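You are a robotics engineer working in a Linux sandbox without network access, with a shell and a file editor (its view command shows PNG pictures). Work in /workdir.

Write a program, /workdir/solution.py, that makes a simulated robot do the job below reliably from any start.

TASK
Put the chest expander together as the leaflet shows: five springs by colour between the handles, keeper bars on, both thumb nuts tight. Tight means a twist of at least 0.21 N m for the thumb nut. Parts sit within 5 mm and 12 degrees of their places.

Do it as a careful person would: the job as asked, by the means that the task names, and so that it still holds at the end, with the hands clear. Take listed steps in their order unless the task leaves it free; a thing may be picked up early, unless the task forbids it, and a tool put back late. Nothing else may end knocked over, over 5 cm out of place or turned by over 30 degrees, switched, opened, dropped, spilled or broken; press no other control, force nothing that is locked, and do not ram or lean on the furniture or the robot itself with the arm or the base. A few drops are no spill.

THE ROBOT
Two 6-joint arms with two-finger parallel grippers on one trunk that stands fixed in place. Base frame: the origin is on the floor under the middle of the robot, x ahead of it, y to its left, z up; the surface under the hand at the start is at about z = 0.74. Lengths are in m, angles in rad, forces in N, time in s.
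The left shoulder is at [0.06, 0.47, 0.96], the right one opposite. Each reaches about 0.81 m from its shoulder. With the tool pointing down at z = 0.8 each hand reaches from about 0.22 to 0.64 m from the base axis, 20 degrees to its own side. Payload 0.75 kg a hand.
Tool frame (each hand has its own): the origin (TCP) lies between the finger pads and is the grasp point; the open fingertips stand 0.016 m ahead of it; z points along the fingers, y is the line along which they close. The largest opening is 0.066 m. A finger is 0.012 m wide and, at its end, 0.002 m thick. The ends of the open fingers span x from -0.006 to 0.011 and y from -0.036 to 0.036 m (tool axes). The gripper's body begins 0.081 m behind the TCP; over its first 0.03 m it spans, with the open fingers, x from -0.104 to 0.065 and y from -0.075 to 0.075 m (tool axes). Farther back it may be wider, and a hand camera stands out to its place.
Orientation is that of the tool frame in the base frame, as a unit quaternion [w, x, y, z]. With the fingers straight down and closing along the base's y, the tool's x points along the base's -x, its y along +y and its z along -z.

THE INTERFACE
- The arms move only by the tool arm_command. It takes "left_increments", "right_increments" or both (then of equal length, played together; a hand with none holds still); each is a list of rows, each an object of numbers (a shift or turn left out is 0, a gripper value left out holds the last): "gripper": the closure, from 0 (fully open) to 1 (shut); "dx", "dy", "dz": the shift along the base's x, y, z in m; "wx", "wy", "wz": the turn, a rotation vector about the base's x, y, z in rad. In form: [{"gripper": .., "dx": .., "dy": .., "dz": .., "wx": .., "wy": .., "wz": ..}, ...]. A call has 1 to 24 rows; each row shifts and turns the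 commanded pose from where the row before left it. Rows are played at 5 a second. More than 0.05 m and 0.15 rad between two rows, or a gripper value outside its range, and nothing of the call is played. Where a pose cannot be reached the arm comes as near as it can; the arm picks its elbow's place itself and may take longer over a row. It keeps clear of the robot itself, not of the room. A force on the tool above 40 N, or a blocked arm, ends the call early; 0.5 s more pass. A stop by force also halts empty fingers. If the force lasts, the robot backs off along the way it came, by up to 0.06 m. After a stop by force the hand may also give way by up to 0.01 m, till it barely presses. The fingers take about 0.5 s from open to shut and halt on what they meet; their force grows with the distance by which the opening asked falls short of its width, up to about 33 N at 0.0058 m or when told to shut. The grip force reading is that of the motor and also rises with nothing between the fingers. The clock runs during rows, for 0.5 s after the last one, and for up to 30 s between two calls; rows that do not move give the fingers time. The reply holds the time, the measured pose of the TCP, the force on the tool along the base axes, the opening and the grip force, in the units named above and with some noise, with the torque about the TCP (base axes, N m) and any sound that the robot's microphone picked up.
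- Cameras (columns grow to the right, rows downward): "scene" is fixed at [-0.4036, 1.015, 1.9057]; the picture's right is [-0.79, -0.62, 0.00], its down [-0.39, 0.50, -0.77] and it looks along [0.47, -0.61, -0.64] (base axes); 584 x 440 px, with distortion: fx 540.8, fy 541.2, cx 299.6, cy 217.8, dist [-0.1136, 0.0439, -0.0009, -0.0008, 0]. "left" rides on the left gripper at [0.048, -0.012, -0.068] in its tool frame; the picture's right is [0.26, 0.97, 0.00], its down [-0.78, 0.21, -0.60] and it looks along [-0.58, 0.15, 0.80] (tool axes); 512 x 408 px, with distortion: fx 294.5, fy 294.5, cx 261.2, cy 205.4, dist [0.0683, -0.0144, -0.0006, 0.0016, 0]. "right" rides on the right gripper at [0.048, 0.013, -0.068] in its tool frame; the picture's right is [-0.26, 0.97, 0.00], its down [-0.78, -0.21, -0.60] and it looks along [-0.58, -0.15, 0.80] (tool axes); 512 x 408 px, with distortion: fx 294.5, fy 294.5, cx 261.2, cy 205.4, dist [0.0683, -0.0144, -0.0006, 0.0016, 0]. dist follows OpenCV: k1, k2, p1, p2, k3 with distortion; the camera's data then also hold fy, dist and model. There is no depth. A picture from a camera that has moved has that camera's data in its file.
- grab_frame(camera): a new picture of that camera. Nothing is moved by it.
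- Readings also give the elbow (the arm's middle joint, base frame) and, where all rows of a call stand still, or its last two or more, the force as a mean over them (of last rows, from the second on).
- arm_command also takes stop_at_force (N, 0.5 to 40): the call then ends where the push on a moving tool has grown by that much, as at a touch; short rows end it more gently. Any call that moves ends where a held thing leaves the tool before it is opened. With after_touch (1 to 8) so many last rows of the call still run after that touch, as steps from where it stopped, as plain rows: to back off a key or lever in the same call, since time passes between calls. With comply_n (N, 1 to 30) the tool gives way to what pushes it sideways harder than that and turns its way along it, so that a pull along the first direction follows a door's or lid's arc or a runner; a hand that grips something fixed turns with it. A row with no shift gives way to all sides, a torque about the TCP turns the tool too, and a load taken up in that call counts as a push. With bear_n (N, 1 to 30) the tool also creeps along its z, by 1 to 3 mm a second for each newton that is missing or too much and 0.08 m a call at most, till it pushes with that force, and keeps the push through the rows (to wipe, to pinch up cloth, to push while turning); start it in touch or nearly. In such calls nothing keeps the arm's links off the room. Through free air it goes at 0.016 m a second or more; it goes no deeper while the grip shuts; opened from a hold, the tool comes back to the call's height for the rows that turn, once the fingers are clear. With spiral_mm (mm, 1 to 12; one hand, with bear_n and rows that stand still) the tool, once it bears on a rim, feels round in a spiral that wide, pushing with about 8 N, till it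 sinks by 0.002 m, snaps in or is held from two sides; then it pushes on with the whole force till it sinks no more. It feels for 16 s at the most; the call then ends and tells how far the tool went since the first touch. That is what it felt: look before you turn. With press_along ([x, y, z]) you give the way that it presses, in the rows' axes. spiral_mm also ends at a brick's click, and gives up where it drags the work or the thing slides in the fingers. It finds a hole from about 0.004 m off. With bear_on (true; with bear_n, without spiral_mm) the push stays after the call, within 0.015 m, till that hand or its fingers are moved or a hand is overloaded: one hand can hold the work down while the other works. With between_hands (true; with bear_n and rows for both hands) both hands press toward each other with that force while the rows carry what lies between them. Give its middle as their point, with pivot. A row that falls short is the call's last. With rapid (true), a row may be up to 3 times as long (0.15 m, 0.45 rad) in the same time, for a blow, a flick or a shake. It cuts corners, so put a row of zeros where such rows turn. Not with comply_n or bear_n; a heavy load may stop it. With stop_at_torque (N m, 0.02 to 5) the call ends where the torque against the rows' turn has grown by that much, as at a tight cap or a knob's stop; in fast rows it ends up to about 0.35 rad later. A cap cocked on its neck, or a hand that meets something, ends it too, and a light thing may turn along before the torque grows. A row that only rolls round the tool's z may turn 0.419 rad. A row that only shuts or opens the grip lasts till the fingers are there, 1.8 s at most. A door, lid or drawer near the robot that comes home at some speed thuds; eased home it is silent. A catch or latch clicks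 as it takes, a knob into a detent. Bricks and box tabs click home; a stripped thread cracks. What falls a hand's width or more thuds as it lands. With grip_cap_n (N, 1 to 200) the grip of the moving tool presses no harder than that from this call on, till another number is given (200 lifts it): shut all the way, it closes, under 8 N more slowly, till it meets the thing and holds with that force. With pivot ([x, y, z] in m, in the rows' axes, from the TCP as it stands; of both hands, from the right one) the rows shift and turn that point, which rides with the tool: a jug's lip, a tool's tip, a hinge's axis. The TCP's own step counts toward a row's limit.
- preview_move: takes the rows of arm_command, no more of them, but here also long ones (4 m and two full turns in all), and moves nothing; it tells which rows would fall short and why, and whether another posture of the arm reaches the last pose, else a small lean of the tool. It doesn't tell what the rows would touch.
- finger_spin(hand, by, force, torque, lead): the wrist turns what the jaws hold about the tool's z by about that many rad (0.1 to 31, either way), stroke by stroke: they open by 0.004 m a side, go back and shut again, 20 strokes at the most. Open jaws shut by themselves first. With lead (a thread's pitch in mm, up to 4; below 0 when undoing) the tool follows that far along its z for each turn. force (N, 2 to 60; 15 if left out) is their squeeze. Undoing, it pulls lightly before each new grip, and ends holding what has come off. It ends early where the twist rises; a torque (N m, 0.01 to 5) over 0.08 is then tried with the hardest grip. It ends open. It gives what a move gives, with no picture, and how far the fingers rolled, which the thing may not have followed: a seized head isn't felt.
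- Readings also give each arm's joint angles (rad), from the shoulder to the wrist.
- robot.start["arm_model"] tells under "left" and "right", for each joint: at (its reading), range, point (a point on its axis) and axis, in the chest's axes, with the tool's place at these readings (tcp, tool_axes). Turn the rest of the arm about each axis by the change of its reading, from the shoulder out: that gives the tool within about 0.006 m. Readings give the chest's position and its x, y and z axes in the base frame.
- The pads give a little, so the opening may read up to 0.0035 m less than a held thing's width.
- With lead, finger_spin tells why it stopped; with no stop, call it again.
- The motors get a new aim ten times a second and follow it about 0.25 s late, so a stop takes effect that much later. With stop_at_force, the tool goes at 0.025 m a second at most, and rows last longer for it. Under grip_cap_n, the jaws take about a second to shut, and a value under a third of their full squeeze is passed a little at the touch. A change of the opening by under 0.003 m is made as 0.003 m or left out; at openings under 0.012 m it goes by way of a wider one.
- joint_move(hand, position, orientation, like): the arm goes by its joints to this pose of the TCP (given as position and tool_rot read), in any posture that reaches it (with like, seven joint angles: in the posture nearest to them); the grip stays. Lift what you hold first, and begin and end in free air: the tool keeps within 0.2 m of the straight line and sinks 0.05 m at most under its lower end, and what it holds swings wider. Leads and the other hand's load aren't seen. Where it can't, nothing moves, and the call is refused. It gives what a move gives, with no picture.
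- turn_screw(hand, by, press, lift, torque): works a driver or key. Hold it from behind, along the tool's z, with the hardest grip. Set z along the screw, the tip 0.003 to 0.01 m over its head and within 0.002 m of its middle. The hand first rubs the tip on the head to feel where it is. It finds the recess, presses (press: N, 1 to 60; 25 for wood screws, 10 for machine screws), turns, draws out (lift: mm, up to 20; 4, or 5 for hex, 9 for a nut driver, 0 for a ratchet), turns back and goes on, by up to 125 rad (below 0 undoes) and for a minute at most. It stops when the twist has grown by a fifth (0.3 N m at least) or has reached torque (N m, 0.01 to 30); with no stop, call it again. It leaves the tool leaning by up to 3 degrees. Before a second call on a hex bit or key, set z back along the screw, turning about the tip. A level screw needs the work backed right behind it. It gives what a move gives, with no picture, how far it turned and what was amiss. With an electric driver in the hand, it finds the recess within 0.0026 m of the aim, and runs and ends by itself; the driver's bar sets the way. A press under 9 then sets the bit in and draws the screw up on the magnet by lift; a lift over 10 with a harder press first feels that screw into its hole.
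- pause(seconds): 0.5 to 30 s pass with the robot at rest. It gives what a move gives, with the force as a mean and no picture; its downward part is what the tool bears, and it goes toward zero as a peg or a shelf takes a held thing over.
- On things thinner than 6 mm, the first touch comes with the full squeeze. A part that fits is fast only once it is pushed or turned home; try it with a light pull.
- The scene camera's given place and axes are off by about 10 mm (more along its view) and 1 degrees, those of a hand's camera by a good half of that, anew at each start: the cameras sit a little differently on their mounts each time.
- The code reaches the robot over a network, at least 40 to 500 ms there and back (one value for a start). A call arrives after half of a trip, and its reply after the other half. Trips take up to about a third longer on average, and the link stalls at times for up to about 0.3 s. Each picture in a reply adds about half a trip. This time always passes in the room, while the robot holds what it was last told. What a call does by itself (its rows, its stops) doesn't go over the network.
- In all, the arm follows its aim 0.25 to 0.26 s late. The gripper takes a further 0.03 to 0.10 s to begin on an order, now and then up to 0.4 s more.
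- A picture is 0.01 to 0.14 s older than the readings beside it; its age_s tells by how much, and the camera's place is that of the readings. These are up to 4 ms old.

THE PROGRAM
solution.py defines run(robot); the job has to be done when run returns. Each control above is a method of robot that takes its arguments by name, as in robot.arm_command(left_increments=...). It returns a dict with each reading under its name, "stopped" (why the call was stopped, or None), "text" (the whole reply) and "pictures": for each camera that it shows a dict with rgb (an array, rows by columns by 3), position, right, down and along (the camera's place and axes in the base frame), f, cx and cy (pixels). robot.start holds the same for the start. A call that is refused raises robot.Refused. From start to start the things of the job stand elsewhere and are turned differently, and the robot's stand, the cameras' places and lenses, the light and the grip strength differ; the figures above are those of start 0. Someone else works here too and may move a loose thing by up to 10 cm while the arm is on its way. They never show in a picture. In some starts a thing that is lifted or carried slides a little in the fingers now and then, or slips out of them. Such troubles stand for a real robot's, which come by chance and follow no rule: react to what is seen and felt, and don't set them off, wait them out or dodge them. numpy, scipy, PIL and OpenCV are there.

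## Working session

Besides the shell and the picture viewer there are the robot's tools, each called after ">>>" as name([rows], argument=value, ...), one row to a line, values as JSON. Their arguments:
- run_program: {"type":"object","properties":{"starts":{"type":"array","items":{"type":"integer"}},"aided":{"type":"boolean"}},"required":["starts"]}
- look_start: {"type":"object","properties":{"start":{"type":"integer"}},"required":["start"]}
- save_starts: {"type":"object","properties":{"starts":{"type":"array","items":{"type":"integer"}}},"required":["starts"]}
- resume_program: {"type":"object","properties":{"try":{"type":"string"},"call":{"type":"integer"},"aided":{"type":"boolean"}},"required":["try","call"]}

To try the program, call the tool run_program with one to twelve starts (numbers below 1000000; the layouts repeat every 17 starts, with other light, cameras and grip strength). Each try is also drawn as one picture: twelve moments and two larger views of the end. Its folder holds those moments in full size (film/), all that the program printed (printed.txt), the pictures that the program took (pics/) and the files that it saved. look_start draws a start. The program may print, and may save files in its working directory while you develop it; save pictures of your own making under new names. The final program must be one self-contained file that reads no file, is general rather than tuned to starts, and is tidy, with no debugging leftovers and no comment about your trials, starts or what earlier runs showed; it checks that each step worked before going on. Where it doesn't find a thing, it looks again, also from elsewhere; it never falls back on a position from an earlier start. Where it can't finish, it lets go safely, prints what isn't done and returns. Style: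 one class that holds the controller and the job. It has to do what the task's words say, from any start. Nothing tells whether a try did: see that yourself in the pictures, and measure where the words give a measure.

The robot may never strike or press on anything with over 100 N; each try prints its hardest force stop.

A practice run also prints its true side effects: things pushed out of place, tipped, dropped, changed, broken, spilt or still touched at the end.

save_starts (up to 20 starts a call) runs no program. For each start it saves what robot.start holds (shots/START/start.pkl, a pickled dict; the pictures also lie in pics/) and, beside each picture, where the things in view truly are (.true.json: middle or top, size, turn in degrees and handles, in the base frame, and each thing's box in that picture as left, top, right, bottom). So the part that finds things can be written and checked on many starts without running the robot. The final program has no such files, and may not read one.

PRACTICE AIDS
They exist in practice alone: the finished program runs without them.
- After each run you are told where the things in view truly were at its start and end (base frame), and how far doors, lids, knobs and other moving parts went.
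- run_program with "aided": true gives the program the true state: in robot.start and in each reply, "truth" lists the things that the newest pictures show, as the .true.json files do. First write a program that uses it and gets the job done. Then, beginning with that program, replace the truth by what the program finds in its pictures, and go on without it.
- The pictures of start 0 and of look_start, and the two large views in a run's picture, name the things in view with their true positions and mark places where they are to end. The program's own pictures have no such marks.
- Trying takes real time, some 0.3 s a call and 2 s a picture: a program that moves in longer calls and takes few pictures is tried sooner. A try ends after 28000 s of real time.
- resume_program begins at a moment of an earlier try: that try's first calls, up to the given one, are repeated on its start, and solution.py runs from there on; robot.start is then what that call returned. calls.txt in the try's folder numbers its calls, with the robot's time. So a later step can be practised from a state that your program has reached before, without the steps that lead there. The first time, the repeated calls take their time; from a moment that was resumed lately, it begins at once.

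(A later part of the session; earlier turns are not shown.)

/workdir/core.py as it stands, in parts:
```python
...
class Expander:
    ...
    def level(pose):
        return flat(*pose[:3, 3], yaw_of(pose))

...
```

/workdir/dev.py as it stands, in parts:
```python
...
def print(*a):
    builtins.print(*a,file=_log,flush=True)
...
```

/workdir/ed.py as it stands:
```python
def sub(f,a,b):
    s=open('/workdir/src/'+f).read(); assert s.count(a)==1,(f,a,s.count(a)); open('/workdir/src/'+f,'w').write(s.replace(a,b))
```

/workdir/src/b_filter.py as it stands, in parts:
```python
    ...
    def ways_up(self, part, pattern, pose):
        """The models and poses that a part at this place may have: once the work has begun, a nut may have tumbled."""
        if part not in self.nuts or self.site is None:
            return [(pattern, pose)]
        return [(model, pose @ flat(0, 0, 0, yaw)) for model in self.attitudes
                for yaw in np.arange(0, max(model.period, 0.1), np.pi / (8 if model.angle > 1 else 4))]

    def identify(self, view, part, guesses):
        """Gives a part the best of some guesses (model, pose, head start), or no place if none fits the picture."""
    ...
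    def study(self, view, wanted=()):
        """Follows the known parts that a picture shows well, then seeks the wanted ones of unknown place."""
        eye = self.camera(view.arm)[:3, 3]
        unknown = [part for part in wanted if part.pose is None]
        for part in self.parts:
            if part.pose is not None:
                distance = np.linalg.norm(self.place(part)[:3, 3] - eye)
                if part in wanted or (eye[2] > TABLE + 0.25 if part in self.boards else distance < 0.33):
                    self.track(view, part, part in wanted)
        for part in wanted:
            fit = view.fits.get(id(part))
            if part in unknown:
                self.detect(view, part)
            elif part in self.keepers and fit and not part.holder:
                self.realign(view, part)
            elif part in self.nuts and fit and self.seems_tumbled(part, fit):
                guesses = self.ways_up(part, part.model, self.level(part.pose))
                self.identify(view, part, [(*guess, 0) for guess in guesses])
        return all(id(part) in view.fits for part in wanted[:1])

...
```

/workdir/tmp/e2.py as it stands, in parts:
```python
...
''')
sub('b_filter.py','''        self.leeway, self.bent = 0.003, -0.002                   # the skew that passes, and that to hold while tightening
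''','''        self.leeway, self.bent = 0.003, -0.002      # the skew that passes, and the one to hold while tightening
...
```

```bash
cd /workdir; sed -n 1,330p src/f_job.py
```

```text
    # -------------------------------------------------------------- handles, springs and keepers

    def watch(self, arm):
        """Points an arm's camera along the springs, from beyond the pegs of its handle."""
        handle = arm.handle.pose
        pose = self.viewpoint(arm, carry(handle, (0, 0, 0.02)), 0.2, yaw_of(handle) + np.pi, (0.4, 0.25))
        if pose is None:
            raise RuntimeError("the handle is out of reach")
        if np.abs(twist(inverse(pose) @ self.tool(arm)) / ([0.015] * 3 + [0.1] * 3)).max() > 1:
            self.travel(arm, pose)

    def inspect(self, *parts):
        """Looks at both handles and at these parts from both ends of the expander."""
        unseen = self.handles + list(parts)
        for arm in self.arms:
            self.watch(arm)
            self.grip(arm, self.OPEN)
            self.look(arm, *self.handles, *[part for part in parts if part is not self.other(arm).nut])
            unseen = [part for part in unseen if id(part) not in self.view.fits]
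        self.miss_parts(unseen)

    @staticmethod
    def miss_parts(parts):
        for part in parts:
            part.missing = not part.holder
        if parts:
            raise RuntimeError(f"a {parts[0].name} cannot be made out")

    def first_place(self):
        return self.site @ flat(0.12, 0, 0, np.pi)

    def put_first(self):
        """Lays the first handle at the site, which is chosen anew by all that has been seen so far."""
        self.site = self.choose_site()
        self.bring(self.handles[0], self.first_place, self.left, 0.001)
        if not self.handles[0].missing:
            self.relate(self.handles[0])

    def is_first_laid(self):
        """Whether the first handle is at the site and leaves room for the second; each try asks for less room."""
        middle = self.level(self.handles[0].pose) @ flat(0.12, 0, 0)
        return (self.off(self.handles[0], self.first_place()) < 0.015
                and self.room(middle[:2, 3], yaw_of(middle)) > 0.004 - 0.001 * self.tries["the first handle"])

    def turn_first(self):
        """Turns the first handle toward the second, to which springs already tie it."""
        first, second = (handle.pose[:3, 3] for handle in self.handles)
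        self.bring(self.handles[0], lambda: flat(*first, bearing(second - first)), self.left, 0.001)

    def facing(self):
        """The second handle's place."""
        return self.level(self.handles[0].pose) @ flat(0.24, 0, 0, np.pi)

    def pegs(self, spring):
        """Where the spring's eyes belong: right, then left."""
        y = PITCH * (self.springs.index(spring) - 2)
        return np.array([carry(arm.handle.pose, (0, arm.side * y, 0.01125)) for arm in (self.right, self.left)])

    def span(self, spring):
        """By how much the spring's pegs are farther apart than its eyes."""
        return np.linalg.norm(np.diff(self.pegs(spring), axis=0)) - 0.24

    def mismatch(self):
        """How far the pegs are from a spring's length apart; sideways counts half."""
        second, place = self.handles[1].pose, self.facing()
        return max(*[abs(self.span(spring)) for spring in self.springs], np.linalg.norm((second - place)[:3, 3]) / 2,
                   0.02 * abs(wrap(yaw_of(second) - yaw_of(place))))

    def seat(self, part):
        """The part's pose in the finished expander."""
        if part in self.springs:
            right, left = self.pegs(part)
            return flat(*(left + right) / 2, bearing(left - right))
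        lot, height = (self.keepers, 0.0125) if part in self.keepers else (self.nuts, 0.022)
        return self.level(self.handles[lot.index(part)].pose) @ flat(0, 0, height)

    def is_seated(self, part):
        """Whether a part is on its pegs. A nut may still be high on its stud; beside it, it could not be so near."""
        if part not in self.parts:
            return True
        if part.pose is None or part.holder:
            return False
        if part in self.springs:
            eyes = carry(part.pose, EYES)
            return min(np.linalg.norm(order - self.pegs(part), axis=1).max() for order in (eyes, eyes[::-1])) < 0.005
        if part in self.nuts:
            return self.is_over_stud(part, part.pose) and self.height(part) < 0.011 and part.pose[2, 2] > 0.96
        return self.off(part, raised(self.seat(part), 0.002)) < 0.005

    def way_to_seat(self, part, arm):
        """The way for an arm to take a part straight to its seat: nuts held upright, springs by their right end."""
        seat = self.seat(part)

        def suits(hold, end):
            if part in self.springs:
                return (inverse(seat) @ end @ hold.pose)[0, 3] < -0.07
            return not hold.lean and (part in self.keepers or not hold.tilt)

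        return self.best_way(part, seat, arm, suits)

    def in_the_way(self, part):
        work = self.footprint([SimpleNamespace(model=WHOLE)], [self.site])
        return (self.footprint([part], margin=0.01) & work).any()

    def park(self, part, arm):
        """One carry toward a free place near an arm. A keeper bar that lies far out is drawn in first."""
        nearest = min(self.arms, key=lambda hand: self.distance(hand, part.pose[:2, 3]))
        stroke = self.stroke(part, nearest) if part.model is self.bars[0] else 0
        if stroke > 0.012 and not self.best_way(part, part.pose, nearest, lambda hold, end: abs(hold.lean) < 0.2):
            self.rake(part, nearest, stroke)
            return
        spot = self.slots(part)[0] if part in self.springs else self.parking(part, arm)
        self.bring(part, lambda: spot, arm)

    def inward(self, keeper, arm):
        """The keeper bar's level pose with its x toward an arm."""
        return min(self.alike(keeper, self.level(keeper.pose)),
                   key=lambda pose: self.distance(arm, carry(pose, (0.01, 0, 0))[:2]))

    def stroke(self, keeper, arm):
        """How far a keeper bar can slide toward an arm till it is within easy reach or near another thing."""
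        bar = self.inward(keeper, arm)
        others = [part for part in self.parts if part is not keeper and self.place(part)[2, 3] > bar[2, 3] - 0.004]
        taken = self.footprint(others, margin=0.012)
        for stroke in np.arange(0, 0.1, 0.005):
            pose = bar @ flat(stroke + 0.005, 0, 0)
            if self.distance(arm, pose[:2, 3]) < 0.56 or (self.footprint([keeper], [pose]) & taken).any():
                break
        return stroke

    def rake(self, keeper, arm, stroke):
        """Draws a keeper bar toward an arm, with both open fingertips behind it."""
        def tips(x, z):
            return self.inward(keeper, arm) @ downward((x, 0, z), 0, tilt) @ frame(-TIP)

        tilt = np.clip(5 * (self.distance(arm, keeper.pose[:2, 3]) - 0.535), 0.4, 0.75)
        for place in ((0.04, 0.09), (-0.01, 0.03)):
            self.travel(arm, tips(*place))
            if not self.look(arm, keeper):
                self.miss_parts([keeper])
        self.settle(arm, tips(-0.026, 0.025), 0.002, height=0.003)
        self.move(arm, tips(-0.026, 0.009))
        self.settle(arm, tips(-0.026, 0.006), 0.002, height=0.001, tries=4)
        self.report("behind", keeper, stroke, six(inverse(tips(-0.026, 0.006)) @ self.tool(arm)), self.reply[arm.name + "_contact_force"])
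        self.move(arm, tips(stroke - 0.018, 0.006), pace=0.4)
        self.report("raked", keeper, six(inverse(tips(stroke - 0.018, 0.006)) @ self.tool(arm)), self.reply[arm.name + "_contact_force"])
        keeper.pose = frame(stroke * self.inward(keeper, arm)[:3, 0]) @ keeper.pose
        self.shake([keeper], 0.004)
        self.move(arm, tips(-0.018, 0.04), pace=0.5)
        self.move(arm, tips(0.03, 0.08))
        keeper.missing = not self.look(arm, keeper)
        self.report("lies", keeper, six(keeper.pose))

    def topple(self, keeper):
        """Takes a keeper bar that stands on its side to a free place and leans it over there."""
        arm = min(self.arms, key=lambda arm: self.distance(arm, keeper.pose[:2, 3]))
        spot = self.parking(keeper, arm)
        way = self.best_way(keeper, spot, arm)
        if way is None:
            self.bring(keeper, lambda: spot, arm)
            return
        self.pick(keeper, way)
        self.travel(arm, self.carrying(arm, way.goal, 0.04), pace=0.7)
        outward = (spot[:3, 3] - arm.points[1]) @ way.goal[:3, 0] > 0
        self.tip(arm, way.goal @ frame(rotation=(0, -0.6 if outward else 0.6, 0)), TABLE, 0.008)

    def mate(self, part, arm, marks, entry, depth, bite):
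        """Picks a part and lowers it over its pegs, bite by bite, until its marks have come from the entry to the
        depth. Both are heights over its seat."""
        way, other = self.way_to_seat(part, arm), self.other(arm)
        if way is None:
            raise RuntimeError("it is out of reach")
        turned = inverse(self.seat(part)) @ way.goal
        handles, seen = (arm.handle, (other if part in self.springs else arm).handle), set()
        self.pick(part, way)
        if part not in self.nuts:
            self.watch(other)

        def goal(rise):
            pose = self.carrying(arm, self.seat(part) @ turned, rise)
            if pose[2, 2] > -0.85 or abs(part.pose[1, 2] - arm.hold.pose[2, 1]) > 0.35:
                raise RuntimeError("it sits askew in the hand")
            return pose

        def gaps():
            return carry(self.place(part), marks) - carry(self.seat(part) @ turned, marks)

        def observe(what, *needed):
            seen.discard(id(part))
            self.check_hold(arm, arm.handle)
            seen.update(self.view.fits)
            if part not in self.nuts:
                self.look(other, part, *self.handles)
                seen.update(self.view.fits)
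            self.report(what, part, mm(gaps()).ravel(), six(part.pose @ arm.hold.pose))
            self.miss_parts([thing for thing in (part, *needed) if id(thing) not in seen])
            if part in self.springs and abs(self.span(part)) > 0.003:
                raise RuntimeError("the handles have shifted")

        self.travel(arm, self.aloft(arm, goal(0.075)), pace=0.6)
        observe("high")
        self.move(arm, goal(entry + 0.02), pace=0.6)
        for _ in range(4):
            observe("over")
            self.move(arm, goal(entry + 0.007), pace=0.5)
            for _ in range(3):
                self.settle(arm, goal(entry + 0.003), 0.001, carry(part.pose, marks), tries=6)
                observe("hover", *handles)
                if np.linalg.norm(gaps()[:, :2], axis=1).max() < 0.0017:
                    break
            self.settle(arm, goal(entry + 0.003), 0.0007, carry(part.pose, marks), 0.002)
            aside = np.eye(4)
            for k in range(8):
                target = max(depth, min(gaps()[:, 2].mean(), entry) - bite)
                self.nudge(arm, aside @ goal(target), carry(part.pose, marks), touch=True, pace=0.1)
                height = gaps()[:, 2].mean()
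                self.report("lowered", part, mm(gaps()).ravel(), self.reply[arm.name + "_contact_force"])
                if height < depth + 0.003:
                    break
                if height > target + 0.6 * bite:
                    aside = frame(turn((0, 0, 2.4 * k))[0] * 0.0004 * np.sqrt(k))
                    self.settle(arm, aside @ goal(height + 0.002), 0.0007, carry(part.pose, marks), tries=4)
            self.doubt[part.at, part.at] += self.slid(part, 0.5)
            observe("down")
            if np.linalg.norm(gaps()[:, :2], axis=1).max() < 0.004 and gaps()[:, 2].max() < depth + 0.0043 and (
                    part in self.springs or self.place(part)[2, 2] > 0.99):
                return
            self.move(arm, raised(self.tool(arm), entry + 0.012 - gaps()[:, 2].min()), pace=0.4)
        raise RuntimeError("it does not go on")

    def put_on(self, part, arm, marks, entry):
        self.mate(part, arm, marks, entry, 0.002, 0.006)
        self.let_go(arm)
        part.missing = not self.look(arm, part, *self.handles)
        self.report("sits", part, six(inverse(self.seat(part)) @ part.pose), self.is_seated(part), mm(self.mismatch()))

    def put_spring(self, spring):
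        self.put_on(spring, self.right, EYES, 0.023 if spring is self.springs[2] else 0.012)

    def put_keeper(self, arm):
        """Puts a keeper bar on, if all springs prove to be on. What is then fixed needs no place of its own."""
        if all(keeper in self.parts for keeper in self.keepers):
            self.inspect(*self.springs)
            self.report("inspected", arm.keeper, [self.is_seated(spring) for spring in self.springs])
            if not all(map(self.is_seated, self.springs)):
                raise RuntimeError("a spring is off its pegs")
        if not self.is_seated(arm.keeper):
            self.put_on(arm.keeper, arm, HOLES, 0.0205)
        self.watch(arm)
        self.look(arm, arm.keeper, arm.handle)                                  # from here both its ends show
        if arm.keeper.missing or not self.is_seated(arm.keeper):
            raise RuntimeError("it does not lie on its pegs")
        self.parts.remove(arm.keeper)
        arm.handle.model = self.barred
        if self.other(arm).keeper not in self.parts:
            self.table &= ~self.footprint(self.springs, margin=0.02)
            self.parts = [part for part in self.parts if part not in self.springs]

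    # -------------------------------------------------------------------------------- the nuts

    def start_nut(self, arm):
        """Sets a nut on its stud and gives it a first turn while pressing."""
        self.mate(arm.nut, arm, np.zeros((1, 3)), 0.0115, 0.0055, 0.003)
        self.hand_over(arm.nut, None)
        arm.part = None
        if self.tool(arm)[2, 2] < -0.995:
            self.roll(arm, min(self.wound(arm) + 2.9, 2.0), 0.25)
        self.grip(arm, 0.048)
        self.rise(arm)
        self.shake([arm.handle], 0.002)
        self.shake([arm.nut], 0.002, 0.002)
        arm.nut.missing = not self.look(arm, arm.nut, arm.handle)
        self.report("started", arm.nut, six(inverse(self.seat(arm.nut)) @ arm.nut.pose))

    def steady(self, arm):
        """Holds a handle by its grip, so that the other hand can turn a nut against it."""
        way = self.best_way(arm.handle, arm.handle.pose, arm, lambda hold, end: not hold.tilt and not hold.lean)
        if way is None:
            raise RuntimeError("the handle is out of reach")
        self.grasp(arm.handle, way)
        arm.part = None
        self.relax(arm)

    def tie(self, arm):
        """Tells the filter that a nut sits upright on its stud."""
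        def expect():
            rates = self.place_rates(arm.nut) - self.place_rates(arm.handle)
            return inverse(arm.handle.pose) @ arm.nut.pose, adjoint(inverse(arm.nut.pose)) @ rates

        pose = expect()[0]
        self.fuse(expect, flat(0, 0, pose[2, 3], yaw_of(pose)), spread(1, 1, 0, 0.03, 0.03, 0) / 0.0003 ** 2)

    def jostle(self, arm, held=False):
        """Allows for a nut and its handle having moved together; while held, the nut has followed the fingers."""
        shift = frame((carry(self.tool(arm), self.NUT) - arm.nut.pose[:3, 3]) * (held, held, 0))
        arm.nut.pose, arm.handle.pose = shift @ arm.nut.pose, shift @ arm.handle.pose
        self.shake([arm.nut], 0.003, 0.0015)
        self.shake([arm.handle], 0.003)
        self.rests(arm.handle, TABLE, 0.001)
        self.tie(arm)

    def see_nut(self, arm):
        """Looks at a nut on its stud, or at least at its handle."""
        if not self.look(arm, arm.nut, arm.handle) and id(arm.handle) not in self.view.fits:
            self.miss_parts([arm.nut, arm.handle])
        self.check_nut(arm)

    def check_nut(self, arm):
        if not self.is_seated(arm.nut):
            arm.down = False
            raise RuntimeError("it is not on its stud")
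        self.tie(arm)

    def height(self, nut):
        return (nut.pose - self.seat(nut))[2, 3]

    def nut_pose(self, arm, yaw):
        """The tool pose for turning a nut, with the fingertips clear of the keeper."""
        x, y, z = self.seat(arm.nut)[:3, 3]
        return downward((x, y, max(z, arm.nut.pose[2, 3])), yaw) @ frame(-self.NUT)

    def take_nut(self, arm, wound, force):
        """Winds the open hand back, centres it on the nut and shuts it."""
        self.roll(arm, self.wound(arm) - wound)
        self.see_nut(arm)
        goal = self.nut_pose(arm, yaw_of(self.tool(arm)))
        self.settle(arm, goal, 0.0012, tries=6)
        self.relax(arm)
        self.report("take", arm.nut, mm(self.height(arm.nut)), mm(carry(inverse(self.tool(arm)), arm.nut.pose[:3, 3])), six(arm.handle.pose), self.lap())
```

```bash
cd /workdir; sed -n 330,600p src/f_job.py; cat src/z_dev.py; cat t94.py
```

```text
        self.report("take", arm.nut, mm(self.height(arm.nut)), mm(carry(inverse(self.tool(arm)), arm.nut.pose[:3, 3])), six(arm.handle.pose), self.lap())
        if np.linalg.norm(self.miss(arm, goal)) > 0.005:
            raise RuntimeError("the fingers do not get to it")
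        self.grip(arm, 0.0, grip_cap_n=force)
        if not 0.021 < arm.width < 0.03:
            raise RuntimeError("the fingers missed it")

    def leave_nut(self, arm):
        self.jostle(arm, held=True)
        self.release(arm)

    def come_to_nut(self, arm):
        """Takes hold of the far handle with the other hand, and lowers the open fingers round a nut."""
        self.steady(self.other(arm))
        yaw = yaw_of(arm.handle.pose) + np.pi
        self.travel(arm, raised(self.nut_pose(arm, yaw), 0.02))
        self.grip(arm, 0.048)
        arm.drag = arm.drag or np.mean([self.inch(arm) for _ in range(10)])
        self.jostle(arm)
        self.see_nut(arm)
        self.move(arm, raised(self.nut_pose(arm, yaw), 0.003), pace=0.5)

    def hands_off(self, arm):
        """Lets go of the far handle, lifts both hands and looks at the expander and the nut."""
        self.rise(self.other(arm))
        self.rise(arm)
        self.jostle(arm)
        self.rests(arm.handle, TABLE)
        self.inspect(arm.nut)
        self.check_nut(arm)
        self.report("square", arm.nut, mm(self.height(arm.nut)), mm(self.skew(arm)), mm(self.skew(self.other(arm))), mm(self.span(self.springs[2])))

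    def run_down(self, arm):
        """Turns a nut stroke by stroke with a light grip until it bears on the keeper. Keeps the stud in its place."""
        self.come_to_nut(arm)
        home, low = self.level(arm.handle.pose), 0
        for _ in range(14):
            self.take_nut(arm, 2.9, 20)
            height = self.height(arm.nut)
            aside = carry(inverse(home), carry(self.tool(arm), self.NUT))[1]
            shift = -aside * home[:3, 1] * (abs(aside) > 0.004) - (0, 0, 0.003 * (height > 0.0063))
            if shift.any():
                self.nudge(arm, frame(shift) @ self.tool(arm), touch=True, pace=0.5)
            stopped = self.roll(arm, self.wound(arm) + 2.9, 0.25, stop_at_torque=0.07)
            self.report("stroke", arm.nut, mm(shift), mm(self.miss(arm, self.nut_pose(arm, 0))), self.wound(arm), arm.width, self.tq(arm))
            self.leave_nut(arm)
            low += height < 0.0015
            if stopped or low > 2:
                break
        self.hands_off(arm)
        arm.down = self.height(arm.nut) < 0.0025
        if not arm.down:
            raise RuntimeError("it does not run down")

    def skew(self, arm):
        """How far the other handle's stud lies beside the middle line of an arm's handle."""
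        return (inverse(self.level(self.place(arm.handle))) @ self.place(self.other(arm).handle))[1, 3]

    def square(self, arm):
        """Takes up the play of the eyes, which sets the handles parallel. The first nut to be tight also fixes
        the angle of the springs, so until then the holding hand steers that angle. Gives the skew it has reached."""
        other = self.other(arm)
        push = self.place(other.handle)[:3, 0] * (0.008 if other.tight else -0.008)
        for _ in range(2):
            self.nudge(other, frame(push) @ self.tool(other), touch=True, pace=0.4)
            self.report("drawn", arm.nut, six(self.place(other.handle)), mm(self.miss(arm, self.nut_pose(arm, 0))), self.reply[other.name + "_contact_force"], self.reply[arm.name + "_contact_force"])
        for _ in range(0 if other.tight else 5):
            for hand in self.arms:
                self.doubt[hand.at_play, hand.at_play] += np.diag(self.PLAY ** 2)       # the links give under the pull
            self.look(other, other.handle)
            self.jostle(arm, held=True)
            self.see_nut(arm)
            self.report("skew", arm.nut, mm(self.skew(arm)), mm(self.skew(other)), mm(carry(inverse(self.tool(arm)), arm.nut.pose[:3, 3])))
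            if id(arm.handle) not in self.view.fits or abs(self.skew(arm) - self.bent) < 0.0015:
                break
            self.roll(other, np.clip(0.8 * (self.bent - self.skew(arm)) / 0.325, -0.1, 0.1), 0.03)
        torque = self.reply[other.name + "_moment"][2]
        if not other.tight and torque > -0.1:
            self.roll(other, -(min(torque, 0.35) + 0.15) / self.STIFFNESS)       # it leans against the coming twist
            self.report("leans", arm.nut, torque, self.reply[other.name + "_moment"][2])
        return self.skew(arm)

    def inch(self, arm):
        """Turns the wrist on by a little and gives its motor's torque."""
        self.roll(arm, 0.06, still=2)
        return -chain(arm, arm.joints)[0][:3, 2] @ self.reply[arm.name + "_moment"]

    def tighten(self, arm):
        """Turns the held nut in until the twist is ample or the fingers slip.
        Gives the greatest twist, which counts only if the nut has stayed between the pads."""
        readings, twists, pulling = [], np.zeros(1), True
        while self.wound(arm) > -2.9 and not arm.adrift and arm.width > 0.022:
            readings.append(self.inch(arm) - arm.drag)
            twists = np.convolve(readings, np.ones(3) / 3)
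            if twists.max() > 1.7 * self.TWIST or (twists > 0.8 * self.TWIST).sum() >= 10:
                break
            if pulling and twists.max() > 0.6 * self.TWIST:
                self.relax(self.other(arm))
                pulling = False
        self.report("tightened", arm.nut, arm.drag, np.round(readings, 2), twists.max(), self.wound(arm), arm.width)
        greatest = twists.max() * (arm.width > 0.022)
        self.leave_nut(arm)
        return greatest

    def fasten(self, arm):
        """Backs a nut off, squares the expander and tightens the nut."""
        self.come_to_nut(arm)
        self.take_nut(arm, 1.0, 200)
        self.roll(arm, -1.5, 0.15)
        reached = self.square(arm)
        greatest = self.tighten(arm)
        for _ in range(2):
            if greatest < 1.5 * self.TWIST:                                     # a newly centred grip holds more
                self.take_nut(arm, 1.0, 200)
                greatest = max(greatest, self.tighten(arm))
        self.hands_off(arm)
        if greatest < 1.2 * self.TWIST or self.height(arm.nut) > 0.003:
            arm.down = greatest > 0.5 * self.TWIST and self.height(arm.nut) < 0.003
            raise RuntimeError("it does not get tight")
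        error = self.skew(arm) - self.SPARE
        if abs(error) > self.leeway + 0.0012 * self.other(arm).tight:
            self.bent, self.leeway = np.clip((self.bent + reached - error) / 2, -0.007, 0.005), self.leeway * 1.15
            raise RuntimeError("the expander is out of square")
        arm.tight = True
        print(f"The {arm.name} thumb nut has taken a twist of {greatest:.2f} N m.")

    def turning_place(self, arm):
        """A place on an arm's emptied board where the hand has room to tilt sideways, along the pose's x."""
        middle = self.boards[self.arms.index(arm)].pose[:3, 3]
        spot = min((middle + (x, arm.side * 0.04, BOARD) for x in np.linspace(-0.06, 0.06, 5)),
                   key=lambda spot: abs(self.distance(arm, spot[:2]) - 0.43))
        return flat(*spot, bearing(spot - arm.points[1]) + arm.side * 1.3)

    def turn_up(self, arm):
        """Takes a tumbled nut to a turning place, or there tips it back by up to a quarter turn."""
        nut, model = arm.nut, arm.nut.model
        if self.distance(arm, self.turning_place(arm)[:2, 3]) > 0.52:
            arm = self.other(arm)
        spot = self.turning_place(arm)
        if not model.period:
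            self.forget(nut, flat(*nut.pose[:3, 3], yaw_of(spot)), self.shaken(nut, 0.002, 0.001))
        if np.linalg.norm((nut.pose - spot)[:3, 3]) > 0.03 or abs(wrap(yaw_of(nut.pose) - yaw_of(spot))) > 0.35:
            self.bring(nut, lambda: spot, arm)
            return
        self.pick(nut, SimpleNamespace(arm=arm, hold=model.slanted))
        middle = frame((0, 0, model.middle * 1e-3))
        goal = nut.home @ middle @ frame(rotation=(0, -min(model.angle, 1.38), 0)) @ inverse(middle)
        self.tip(arm, goal, nut.home[2, 3], 0.004)

    # --------------------------------------------------------------------------------- the job

    def plan(self):
        """Finds all parts, chooses where to build and gives each arm the handle, keeper and nut of its end."""
        self.survey()
        self.handles.sort(key=lambda handle: handle.pose[1, 3])
        self.relate(self.handles[0])
        self.site = self.choose_site()
        for lot in (self.keepers, self.nuts):
            lot.sort(key=lambda part: -self.distance(self.right, part.pose[:2, 3]))
        for arm, handle, keeper, nut in zip(self.arms, self.handles, self.keepers, self.nuts):
            arm.handle, arm.keeper, arm.nut = handle, keeper, nut

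    def steps(self):
        """The steps that are not done, as name, part and action, in the leaflet's order."""
        first, second = self.handles
        bare = all(keeper in self.parts for keeper in self.keepers)
        loose = [k for k in (2, 1, 3, 0, 4) if bare and not self.is_seated(self.springs[k])]
        if loose and self.mismatch() > (0.0017 if len(loose) == 5 else 0.0024):
            if len(loose) == 5 and not self.is_first_laid():
                yield "the first handle", first, self.put_first
            if len(loose) < 5 and abs(self.skew(self.left)) > 0.012:
                yield "turning the first handle", first, self.turn_first
            yield "the second handle", second, partial(self.bring, second, self.facing, self.right, 0.0007, True)
        for arm in (self.right, self.left):
            for part in (arm.keeper, arm.nut):
                if not self.is_seated(part) and (loose and self.in_the_way(part)
                                                 or not part.model.angle and not self.way_to_seat(part, arm)):
                    yield f"fetching the {arm.name} {part.name}", part, partial(self.park, part, arm)
        for k in loose:
            spring, name = self.springs[k], f"spring {k + 1} ({self.springs[k].name})"
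            if k == loose[0] and not self.way_to_seat(spring, self.right):
                yield "fetching " + name, spring, partial(self.park, spring, self.right)
            yield name, spring, partial(self.put_spring, spring)
        for arm in self.arms:
            if arm.keeper.model.angle:
                yield f"laying the {arm.name} keeper bar flat", arm.keeper, partial(self.topple, arm.keeper)
            if arm.keeper in self.parts:
                yield f"the {arm.name} keeper bar", arm.keeper, partial(self.put_keeper, arm)
        for arm in self.arms:
            if arm.nut.model.angle:
                yield f"turning up the {arm.name} thumb nut", arm.nut, partial(self.turn_up, arm)
            if not arm.down and not self.is_seated(arm.nut):
                yield f"putting on the {arm.name} thumb nut", arm.nut, partial(self.start_nut, arm)
            if not arm.down:
                yield f"running down the {arm.name} thumb nut", arm.nut, partial(self.run_down, arm)
            if not arm.tight:
                yield f"tightening the {arm.name} thumb nut", arm.nut, partial(self.fasten, arm)

    def empty_hands(self):
        """Brings both hands up, open and empty; what they hold is laid down."""
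        for arm in self.arms:
            part = arm.part
            if part in self.handles and self.place(part)[2, 3] < TABLE + 0.015:
                self.let_go(arm)
                part.missing = True
            self.rise(arm)
            if arm.part and arm.width < arm.hold.width - 0.006:
                self.hand_over(part, None)
                arm.part, part.missing = None, True
            elif arm.part:
                homes = (self.slots(part) if part in self.springs else []) + ([] if part.home is None else [part.home])
                home = min((pose for home in homes for pose in self.alike(part, home)),
                           key=lambda pose: strain(arm, pose @ arm.hold.pose))
                self.lay(arm, lambda: home)
            if arm.width < self.OPEN - 0.004:
                self.grip(arm, self.OPEN)
        for arm in self.arms:
            arm.adrift |= np.abs(arm.bias - self.SAG)[[0, 3, 4, 5]].max() > 0.013
            if arm.adrift:
                self.rest(arm)

    def slots(self, spring):
        """The free places for a spring on the rails of its board, the nearest to the right arm first."""
        others = [part for part in self.springs if part is not spring and part.pose is not None and not part.holder]
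        taken = self.footprint(others, margin=0.008)
        slots = [self.boards[1].pose @ flat(0, 0.042 * k, 0.01925) for k in range(-2, 3)]
        slots.sort(key=lambda slot: self.distance(self.right, slot[:2, 3]))
        overlaps = [(self.footprint([spring], [slot]) & taken).sum() for slot in slots]
        return [slot for slot, overlap in zip(slots, overlaps) if overlap == min(overlaps)]

    def next_step(self):
        """Finds whatever has gone missing and does the first step that is not done."""
        self.empty_hands()
        if self.site is None:
            self.plan()
        suspect = self.undone[0][1] if self.failures % 3 == 2 else None
        for arm in self.arms if suspect else ():
            self.doubt[arm.at_offsets, arm.at_offsets] += np.eye(6) * 0.005 ** 2
        for part in self.parts:
            if part.pose is None or part.missing or part is suspect:
                self.find(part, afresh=part is suspect)
        self.undone = list(self.steps())
        for name, _, action in self.undone[:1]:
            print("Next:", name)
            self.tries[name] += 1
            action()

    def work(self):
        """Does step after step as long as that gets on, then takes the empty hands aside and tells the outcome."""
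        while self.undone and self.failures < 10 and max(self.tries.values(), default=0) < 16:
            self.failures = 0 if self.attempt(self.next_step) else self.failures + 1
        if not self.attempt(self.empty_hands):
            self.attempt(self.empty_hands)
        for arm in self.arms:
            self.attempt(partial(self.rest, arm))
        names = [name for name, _, _ in self.undone]
        print("Not done: " + ", ".join(names) if names else "The chest expander is put together.")

    @staticmethod
    def attempt(action):
        """Tells whether the action went through."""
        try:
            action()
        except Exception as trouble:
            print("Trouble:", trouble)
            return False
        return True


import pickle, time, traceback, builtins
_log=open('log.txt','w') if __name__!='dev' else None
def print(*a):
    builtins.print(*a,file=_log,flush=True)
T0=time.time()
np.set_printoptions(suppress=True, linewidth=220)
def overlay(job,view,scale=1):
    im=cv2.resize(np.clip(view.image,0,255).astype(np.uint8),None,fx=scale,fy=scale,interpolation=cv2.INTER_CUBIC)
    job.stage(view)
    for p in job.parts:
        if p.pose is None: continue
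        T=inverse(job.camera(view.arm))@job.place(p); ch=outline(p.model,inverse(T)[:3,3]); P=carry(T,p.model.points[ch]); P=P[job.in_sight(view,P,view.things)]
        for u in project(view,P): im[min(int((u[1]+.5)*scale),im.shape[0]-1),min(int((u[0]+.5)*scale),im.shape[1]-1)]=(0,255,0) if id(p) in view.fits else (255,0,255)
    return im
def mm(x): return (np.asarray(x)*1e3).round(1)
def six(T): t=twist(T); return np.r_[t[:3]*1e3,np.degrees(t[3:])].round(1)
OLD_GAINS={}
def undistort(arm,picture): return cv2.remap(picture["rgb"].astype(np.float32), *arm.grid, cv2.INTER_CUBIC, None, cv2.BORDER_REPLICATE)
class Dev(Expander):
    calls=0; looks=0; moves=None; keep=True
    def __init__(s,robot):
        super().__init__(robot); s._models=[p.model for p in s.parts]+[s.barred]+s.attitudes[1:]+[s.bars[1]]
    def state(s):
        d={k:v for k,v in s.__dict__.items() if k not in('robot','view','moves','reply','_models','keep','undone','start0','limit','attitudes','bars')}
        import io
        f=io.BytesIO(); p=pickle.Pickler(f); big={id(q):('model',i) for i,q in enumerate(s._models)}; big.update({id(a.grid):('grid',i) for i,a in enumerate(s.arms)})
        p.persistent_id=lambda o: big.get(id(o)); p.dump(d); return f.getvalue()
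    def restore(s,b):
        import io
        u=pickle.Unpickler(io.BytesIO(b)); u.persistent_load=lambda k: s._models[k[1]] if k[0]=='model' else s.arms[k[1]].grid
        s.__dict__.update(u.load())
        for a in s.arms:
            if not hasattr(a,'gains'): a.gains=OLD_GAINS.get(a.name)
    def call(s,control,**a):
        s.calls+=1; r=super().call(control,**a)
        if s.moves is None: s.moves=[]
        s.moves.append(dict(call=s.calls,control=control,stopped=r['stopped'],**{a.name:dict(q=a.joints,aim=a.aim,bias=a.bias,F=r[a.name+'_contact_force'],M=r[a.name+'_moment'],part=bool(a.part)) for a in s.arms}))
        if r['stopped']: print('  STOP',s.calls,r['stopped'][:200])
        if 'sound' in r['text'].lower() or 'heard' in r['text'].lower(): print('  SOUND',s.calls,[l for l in r['text'].split('\n') if 'sound' in l.lower() or 'heard' in l.lower()])
        return r
    def drive(s,arm,target,*a,**k):
        q0=arm.joints; ok=super().drive(arm,target,*a,**k)
        if s.moves is None: s.moves=[]
        s.moves.append(dict(h=arm.name,q0=q0,q=arm.joints,aim=arm.aim,target=target,a=a,bias=arm.bias,band=arm.band,k=k,F=s.reply[arm.name+'_contact_force']))
        return ok
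    def picture(s,arm):
        s.call("pause", seconds=0.5); picture=s.robot.grab_frame(camera=arm.name)["pictures"][arm.name]
        s.calls+=1; s.looks+=1
        if s.keep: pickle.dump(dict(state=s.state(),arm=arm.name,picture=picture),open(f'L{s.calls:04d}.pkl','wb'))
        return undistort(arm,picture)
    def study(s,v,wanted=()):
        ok=super().study(v,wanted)
        print(f'   L{s.calls}',v.arm.name[0],'ok' if ok else 'FAIL',' '.join(f"{'*' if p in wanted else ''}{p.name[:2]}"+(f"{v.fits[id(p)].support*100:.0f}/{getattr(v.fits[id(p)],'level','n')}/{getattr(v.fits[id(p)],'surprise',0):.0f}" if id(p) in v.fits else '--') for p in s.parts if id(p) in v.fits or p in wanted))
        cv2.imwrite(f'L{s.calls:04d}.jpg',overlay(s,v)[...,::-1],[1,92]); return ok
    def report(s,what,part,*a): print(s.calls,what,part.name,*a)
    limit=9000
    def attempt(s,action):
        def wrapped():
            try: action()
            except RuntimeError: raise
            except Exception: print('BUG',traceback.format_exc()); raise
        return super().attempt(wrapped)
    def next_step(s):
        if time.time()-T0>s.limit: raise KeyboardInterrupt('dev limit')
        s.mark(str(s.calls)); finish(s); print('STEP',s.lap()); super().next_step()
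    def plan(s):
        super().plan(); print('site',six(s.site)); cv2.imwrite('map.png',draw_map(s)[...,::-1])
    def tq(s,arm): return round(-float(chain(arm,arm.joints)[0][:3,2]@s.reply[arm.name+'_moment']),3)
    def lap(s): return f"t {s.reply['clock']:.0f} wall {time.time()-T0:.0f}"
    def mark(s,name):
        pickle.dump(dict(state=s.state(),start={k:v for k,v in s.start0.items() if k!='truth'}),open(f'M_{name}.pkl','wb')); print('MARK',name,s.calls,'t',s.reply['clock'])
def begin(robot,resume=None,cls=None):
    cls=cls or Dev
    if resume:
        old_gains(resume.rsplit('/',1)[0]); d=pickle.load(open(resume,'rb')); job=cls(SimpleNamespace(start=d['start'])); job.restore(d['state']); job.robot=robot; job.start0=d['start']
        job.call('pause',seconds=0.5)
    else:
        job=cls(robot); job.start0=robot.start; pickle.dump(robot.start,open('start.pkl','wb'))
    return job
def finish(job): pickle.dump(job.moves,open('moves.pkl','wb'))

def draw_map(s,extra=()):
    im=np.zeros(s.table.shape+(3,),np.uint8); im[s.table]=(120,120,120); im[s.footprint(s.boards)]=(200,180,130); im[s.footprint([p for p in s.parts if p not in s.boards and not p.holder])]=(255,60,60)
    for e in extra: im[e]=(60,200,255)
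    for a in s.arms: cv2.circle(im,tuple(np.rint((a.points[1][:2]-MAP_CORNER)/MAP_PITCH).astype(int)),int(0.595/MAP_PITCH),(0,255,0),1)
    return im.transpose(1,0,2)[::-1,::-1]
def old_gains(run):
    import glob
    OLD_GAINS.clear()
    for f in sorted(glob.glob(run+'/L*.pkl'))[:14]:
        d=pickle.load(open(f,'rb'))
        if d['arm'] not in OLD_GAINS: OLD_GAINS[d['arm']]=white_balance(d['picture']['rgb'].astype(np.float32))
def load(run,n,cls=None):
    old_gains(run)
    d=pickle.load(open(f'{run}/L{n:04d}.pkl','rb')); s=(cls or Dev)(SimpleNamespace(start=pickle.load(open(run+'/start.pkl','rb')))); s.restore(d['state']); s.keep=False
    arm=s.left if d['arm']=='left' else s.right
    im=undistort(arm,d['picture'])
    if arm.gains is None: arm.gains=white_balance(im)
    return s,s.masked(arm,im)
# follows the nut on the handle in start 351 through chosen pictures
import sys, json, glob, os, pickle
import numpy as np, cv2
from PIL import Image
from dev import *
import dev
dev.print=builtins.print
P='/workdir/runs/048_start351/pics/'
class Q(Dev):
    keep=False
    study=Expander.study
    def note(s,view,part,fit,lead):
        if fit and fit.support>0.55 and VERB: builtins.print('        note',round(part.model.angle,1),round(lead,2),round(fit.support,2),round(fit.likeness,2),round(float(fit.tint),2),round(fit.share,2))
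VERB=0
def fresh(seed):
    d=pickle.load(open('/workdir/tmp/M351.pkl','rb')); s=Q(SimpleNamespace(start=d['start'])); m0=[a.mount.copy() for a in s.arms]; s.restore(d['state']); s.random=np.random.default_rng(seed)
    s.hand_over(s.right.nut,None); s.right.part=None; s.forget(s.right.nut,None); return s
def view(s,n):
    f=glob.glob(P+f'{n}_*.png')[0]; arm=s.left if 'left' in f else s.right
    d=json.load(open(f[:-4]+'.json')); cam=step(twist(frame(d['position'],np.transpose([d[k] for k in('right','down','along')]))))
    q=solve(arm,cam@inverse(arm.mount0),arm.joints); r={}
    for a in s.arms:
        full=np.zeros(7); full[JOINTS]=q if a is arm else a.joints; r[a.name+'_joint angles']=full; r[a.name+'_grip_width']=0.066
    s.absorb(r); s.calls=n
    return s.masked(arm,undistort(arm,dict(rgb=np.array(Image.open(f).convert('RGB')))))
def follow(s,ns,ims=None):
    nut=s.right.nut
    for n in ns:
        v=view(s,n); ok=s.study(v,[nut]); f=v.fits.get(id(nut))
        builtins.print(n,ok,f and (round(f.support,2),getattr(f,'level','n'),round(f.surprise,1)),round(nut.model.angle,1),nut.pose is not None and (mm(nut.pose[:3,3]),nut.pose[:3,2].round(2)))
        if ims is not None and nut.pose is not None:
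            u=project(v,carry(inverse(s.camera(v.arm)),nut.pose[:3,3])); im=np.pad(overlay(s,v,3),((180,180),(180,180),(0,0))); x,y=np.clip((u*3).astype(int),0,(1535,1223))
            ims.append(im[y:y+360,x:x+360])
if __name__=='__main__':
    rows=[]
    for ns in ([318,321,324,337,340],[328,331,334,337,340]):
        for seed in (0,1):
            ims=[]; follow(fresh(seed),ns,ims); builtins.print(); rows.append(np.hstack(ims+[ims[0]*0]*(5-len(ims))))
    cv2.imwrite('tmp/m.png',np.vstack(rows)[...,::-1])
```

```bash
cd /workdir; cat runs/048_start351/printed.txt | tail -70; sed -n 1,182p src/c_motion.py | grep -n "def " ; grep -n "def look" -A22 src/c_motion.py
```

```text
Next: the first handle
Next: the second handle
Trouble: it has been moved
Next: the second handle
Next: the second handle
Next: fetching the right keeper bar
Next: fetching the right keeper bar
Next: fetching the right thumb nut
Next: fetching the right thumb nut
Trouble: stopped in row 11 (right hand): the held thing left the tool; the commanded pose is now the measured one
Next: fetching the right thumb nut
Trouble: it has been moved
Next: fetching the right thumb nut
Trouble: it has been moved
Next: fetching the right thumb nut
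Trouble: it is not where it was
Next: fetching the right thumb nut
Trouble: it has been moved
Next: the second handle
Next: the second handle
Next: fetching the right thumb nut
Trouble: it is not where it was
Next: fetching the right thumb nut
Trouble: it has been moved
Next: fetching the right thumb nut
Trouble: it has been moved
Next: fetching the right thumb nut
Trouble: it is not where it was
Next: fetching the right thumb nut
Trouble: it has been moved
Next: fetching the right thumb nut
Trouble: it is not where it was
Next: fetching the right thumb nut
Trouble: it has been moved
Next: fetching the right thumb nut
Trouble: it is not where it was
Next: fetching the right thumb nut
Trouble: it has been moved
Next: fetching the right thumb nut
Not done: fetching the right thumb nut, fetching the left keeper bar, spring 3 (red spring), spring 2 (blue spring), spring 4 (blue spring), spring 1 (yellow spring), spring 5 (yellow spring), the left keeper bar, the right keeper bar, putting on the left thumb nut, running down the left thumb nut, tightening the left thumb nut, turning up the right thumb nut, putting on the right thumb nut, running down the right thumb nut, tightening the right thumb nut
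3:    def call(self, control, **arguments):
10:    def reach(arm, goal, elbow=0.5):
22:    def move(self, arm, goal, pace=1.0, touch=False):
28:    def drive(self, arm, target, pace=1.0, touch=False):
57:    def rows(begin, end):
62:    def miss(self, arm, goal, points=((0, 0, 0.012),)):
66:    def nudge(self, arm, goal, points=((0, 0, 0.012),), touch=False, pace=1.0):
81:    def settle(self, arm, goal, within, points=((0, 0, 0.012),), height=0.0015, tries=10):
94:    def roll(self, arm, angle, rate=0.4, still=0, **options):
103:    def wound(arm):
107:    def relax(self, arm):
111:    def grip(self, arm, width, **options):
115:    def look(self, arm, *wanted):
120:    def viewpoint(self, arm, spot, distance, yaw=np.pi, tilts=(0, 0.25, 0.5)):
129:    def aloft(self, arm, pose):
137:    def travel(self, arm, goal, pace=1.0):
148:    def make_room(self, arm, goal):
155:    def release(self, arm):
165:    def rise(self, arm):
172:    def rest(self, arm):
115:    def look(self, arm, *wanted):
116-        """Takes a picture at rest and learns from it. Tells whether the first wanted part was made out."""
117-        self.view = self.masked(arm, self.picture(arm))
118-        return self.study(self.view, wanted)
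119-
120-    def viewpoint(self, arm, spot, distance, yaw=np.pi, tilts=(0, 0.25, 0.5)):
121-        """A tool pose within reach from which the camera has the spot above the middle of its picture."""
122-        for tilt, swing in itertools.product(tilts, (0, 0.4, -0.4, 0.8, -0.8)):
123-            pose = downward((0, 0, 0), yaw + swing, tilt)
124-            pose = frame(spot - carry(pose @ arm.mount, distance * np.array([0, -0.28, 0.96]))) @ pose
125-            if self.reach(arm, pose) is not None:
126-                return pose
127-        return None
128-
129-    def aloft(self, arm, pose):
130-        """The pose at a height that clears everything on the table, drawn in if the arm cannot reach so far.
131-        A spring goes higher, since it may swing down in the fingers."""
132-        pose = raised(pose, max(self.CLEAR + 0.05 * (arm.part in self.springs) - pose[2, 3], 0))
133-        inward = (arm.points[1] - pose[:3, 3]) * (1, 1, 0)
134-        options = (frame(share * inward) @ pose for share in (0, 0.02, 0.04, 0.08))
135-        return next((option for option in options if self.reach(arm, option, 0.35) is not None), pose)
136-
137-    def travel(self, arm, goal, pace=1.0):
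```

```bash
cd /workdir; cat final.py; cat src/x4.py; cat src/x15.py; sed -n 255,300p runs/048_start351/calls.txt | cut -c1-150; ls -la tmp/M351.pkl; grep -l M351 *.py
```

```text
"""Builds the finished program (no development hooks) as final_solution.py; with an argument also as solution.py."""
import glob,re,sys,ast
text=''.join(open(f).read() for f in sorted(glob.glob('src/[a-f]_*.py')))
text=re.sub(r'        else:\n +self\.report\("rejected".*\n','',text)
text=re.sub(r'(?m)^ +self\.(report|note)\(.*\n','',text)
text=text.replace('\n    def note(self, *args):\n        pass\n','')
text=text.replace('def observe(what, *needed)','def observe(*needed)').replace('observe("hover", ','observe(')
text=re.sub(r'observe\("\w+"\)','observe()',text)
text=text.rstrip('\n')+'\n\n\ndef run(robot):\n    Expander(robot).work()\n'
tree=ast.parse(text)
open('final_solution.py','w').write(text)
if sys.argv[1:]: open('solution.py','w').write(text)
for i,l in enumerate(text.split('\n'),1):
    if len(l)>120 or l!=l.rstrip(): print(i,len(l),l.strip()[:150])
names=[n.id for n in ast.walk(tree) if isinstance(n,ast.Name) and isinstance(n.ctx,ast.Load)]+[n.attr for n in ast.walk(tree) if isinstance(n,ast.Attribute) and isinstance(n.ctx,ast.Load)]
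for n in ast.walk(tree):
    if isinstance(n,ast.FunctionDef):
        if n.name not in names and n.name not in('run','__init__'): print('unused function',n.name)
        loads={m.id for m in ast.walk(n) if isinstance(m,ast.Name) and isinstance(m.ctx,ast.Load)}
        stores={m.id for m in ast.walk(n) if isinstance(m,ast.Name) and isinstance(m.ctx,ast.Store)}|{a.arg for a in n.args.args}
        if stores-loads-{'_'}: print('unused in',n.name,stores-loads-{'_'})
    if isinstance(n,ast.Attribute) and isinstance(n.ctx,ast.Store) and n.attr not in names: print('attribute never read',n.attr,n.lineno)
    if isinstance(n,ast.Call) and getattr(n.func,'id','')=='SimpleNamespace':
        for k in n.keywords:
            if k.arg not in names: print('field never read',k.arg,n.lineno)
import builtins
defined={n.id for n in ast.walk(tree) if isinstance(n,ast.Name) and isinstance(n.ctx,ast.Store)}|{n.name for n in ast.walk(tree) if isinstance(n,(ast.FunctionDef,ast.ClassDef))}|{n.arg for n in ast.walk(tree) if isinstance(n,ast.arg)}|{(n.asname or n.name) for n in ast.walk(tree) if isinstance(n,ast.alias)}|{n.name for n in ast.walk(tree) if isinstance(n,ast.ExceptHandler)}|set(dir(builtins))
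print('undefined',{n.id for n in ast.walk(tree) if isinstance(n,ast.Name)}-defined)
selfs={n.attr for n in ast.walk(tree) if isinstance(n,ast.Attribute) and getattr(n.value,'id','')=='self' and isinstance(n.ctx,ast.Load)}
print('unknown attributes',selfs-defined-{n.attr for n in ast.walk(tree) if isinstance(n,ast.Attribute) and isinstance(n.ctx,ast.Store)}, len(text.split('\n')),'lines')
def run(robot):
    s=begin(robot); s.keep=True
    try: s.work()
    except BaseException: traceback.print_exc()
    s.mark('end'); finish(s); builtins.print('UNDONE',[u[0] for u in s.undone],s.lap())
class Drop(Dev):
    limit=9000
    def call(s,control,**a):
        for arm in s.arms:
            rows=a.get(arm.name+'_increments'); part=arm.part
            if not (rows and part and len(rows)>=8 and not part.model.angle and s.tool(arm)[2,3]>0.8): continue
            kind=part.kind
            late=all(k not in s.parts for k in s.keepers)
            chance={'nut':0.45*late,'bar':0.2,'spring':0.08,'handle':0.0}[kind]
            if s.left_drops[kind]>0 and RNG.random()<chance and np.hypot(sum(r.get('dx',0) for r in rows),sum(r.get('dy',0) for r in rows))>0.08:
                k=int(RNG.integers(1,len(rows)-2)); rows=[dict(r) for r in rows[:k+3]]; rows[k]['gripper']=0.5
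                super().call(control,**{arm.name+'_increments':rows}); s.left_drops[kind]-=1
                print('DROP',s.calls,arm.name,part.name,six(s.tool(arm))[:3]); s.grip(arm,0.0)
                arm.aim,arm.adrift=arm.joints+s.SAG,True
                raise RuntimeError('dropped on purpose')
        return super().call(control,**a)
    def find(s,part,afresh=False):
        super().find(part,afresh); print('FOUND',s.calls,part.name,round(part.model.angle,2),six(part.pose))
def run(robot):
    global RNG
    RNG=np.random.default_rng(int(robot.start['pictures']['left']['rgb'].sum()))
    s=begin(robot,cls=Drop); s.keep=True; s.left_drops=dict(nut=2,bar=1,spring=1,handle=0)
    try: s.work()
    except BaseException as e: builtins.print('END',repr(e))
    s.mark('end'); finish(s); builtins.print('drops left',s.left_drops,s.lap(),s.undone and s.undone[0][0])
255 353.9 s pause
256 354.0 s grab_frame
257 355.1 s arm_command
258 356.2 s pause
259 356.2 s grab_frame
260 357.4 s arm_command
261 358.1 s arm_command
262 358.9 s arm_command
263 359.7 s arm_command
264 360.4 s arm_command
265 361.2 s arm_command
266 362.2 s arm_command
267 363.5 s arm_command
268 364.9 s arm_command
269 368.3 s arm_command
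270 369.4 s arm_command
271 370.2 s arm_command
272 371.0 s joint_move
273 374.4 s arm_command
274 375.1 s joint_move
275 379.1 s arm_command
276 380.2 s pause
277 380.2 s grab_frame
278 381.8 s pause
279 381.8 s grab_frame
280 386.3 s arm_command
281 387.4 s pause
282 387.4 s grab_frame
283 391.1 s arm_command
284 392.1 s pause
285 392.2 s grab_frame
286 394.3 s arm_command
287 395.4 s pause
288 395.4 s grab_frame
289 399.1 s arm_command
290 400.1 s pause
291 400.2 s grab_frame
292 404.1 s arm_command
293 405.1 s pause
294 405.1 s grab_frame
295 406.5 s arm_command
296 407.6 s pause
297 407.6 s grab_frame
298 409.1 s arm_command
299 410.1 s pause
300 410.2 s grab_frame
-rw-r--r-- 1 agent agent 2244170 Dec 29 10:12 tmp/M351.pkl
t93.py
t94.py
```

```bash
cd /workdir; cp -r src tmp/src_046; python3 - <<'E'
import sys
sys.path.insert(0,'/workdir')
from ed import sub
sub('b_filter.py','''                guesses = self.ways_up(part, part.model, self.level(part.pose))
                self.identify(view, part, [(*guess, 0) for guess in guesses])
''','''                guesses = [(*guess, 0) for guess in self.ways_up(part, part.model, self.level(part.pose))]
                self.identify(view, part, guesses + [(part.model, part.pose, -0.08)])   # it may lean on something
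''')
sub('f_job.py','''            print("Next:", name)
            self.tries[name] += 1
            action()
''','''            self.tries[name] += 1
            if self.tries[name] <= self.TRIES:
                print("Next:", name)
                action()
''')
sub('f_job.py','''self.failures < 10 and max(self.tries.values(), default=0) < 16:''','''self.failures < 12 and max(self.tries.values(), default=0) <= self.TRIES:''')
E
grep -n "class Expander" -A25 src/a_geom.py
```

```text
521:class Expander:
522-    """The controller and the job."""
523-
524-    OFFSETS = np.full(6, 0.04)                                  # how far the joint readings may be off
525-    SHIFT = np.full(3, 0.004)                                   # and the whole arm
526-    PLAY = np.array([1.2, 1.2, 1.5, 2.0, 2.0, 2.5]) * 1e-3     # slack between a motor and its link
527-    BAND = np.array([5, 13, 9.5, 3, 2, 3]) * 1e-3              # first guess of how far each joint trails its aim
528-    SAG = np.array([0, -12, -6, 0, -6, 0]) * 1e-3               # and of how far it hangs off its aim
529-    OPEN = 0.066
530-    NUT = np.array([0.0025, 0, 0.021])                          # the foot of a nut that is turned, in the tool frame
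531-    TWIST = 0.21                                                # N m that make a nut tight
532-    STIFFNESS = 25.0                                            # of the wrist's roll, in N m for a radian
533-    SPARE = 0.0007                                              # the skew that tightening the second nut takes back
534-    CLEAR = TABLE + 0.1                                         # the TCP's least height on the way
535-
```

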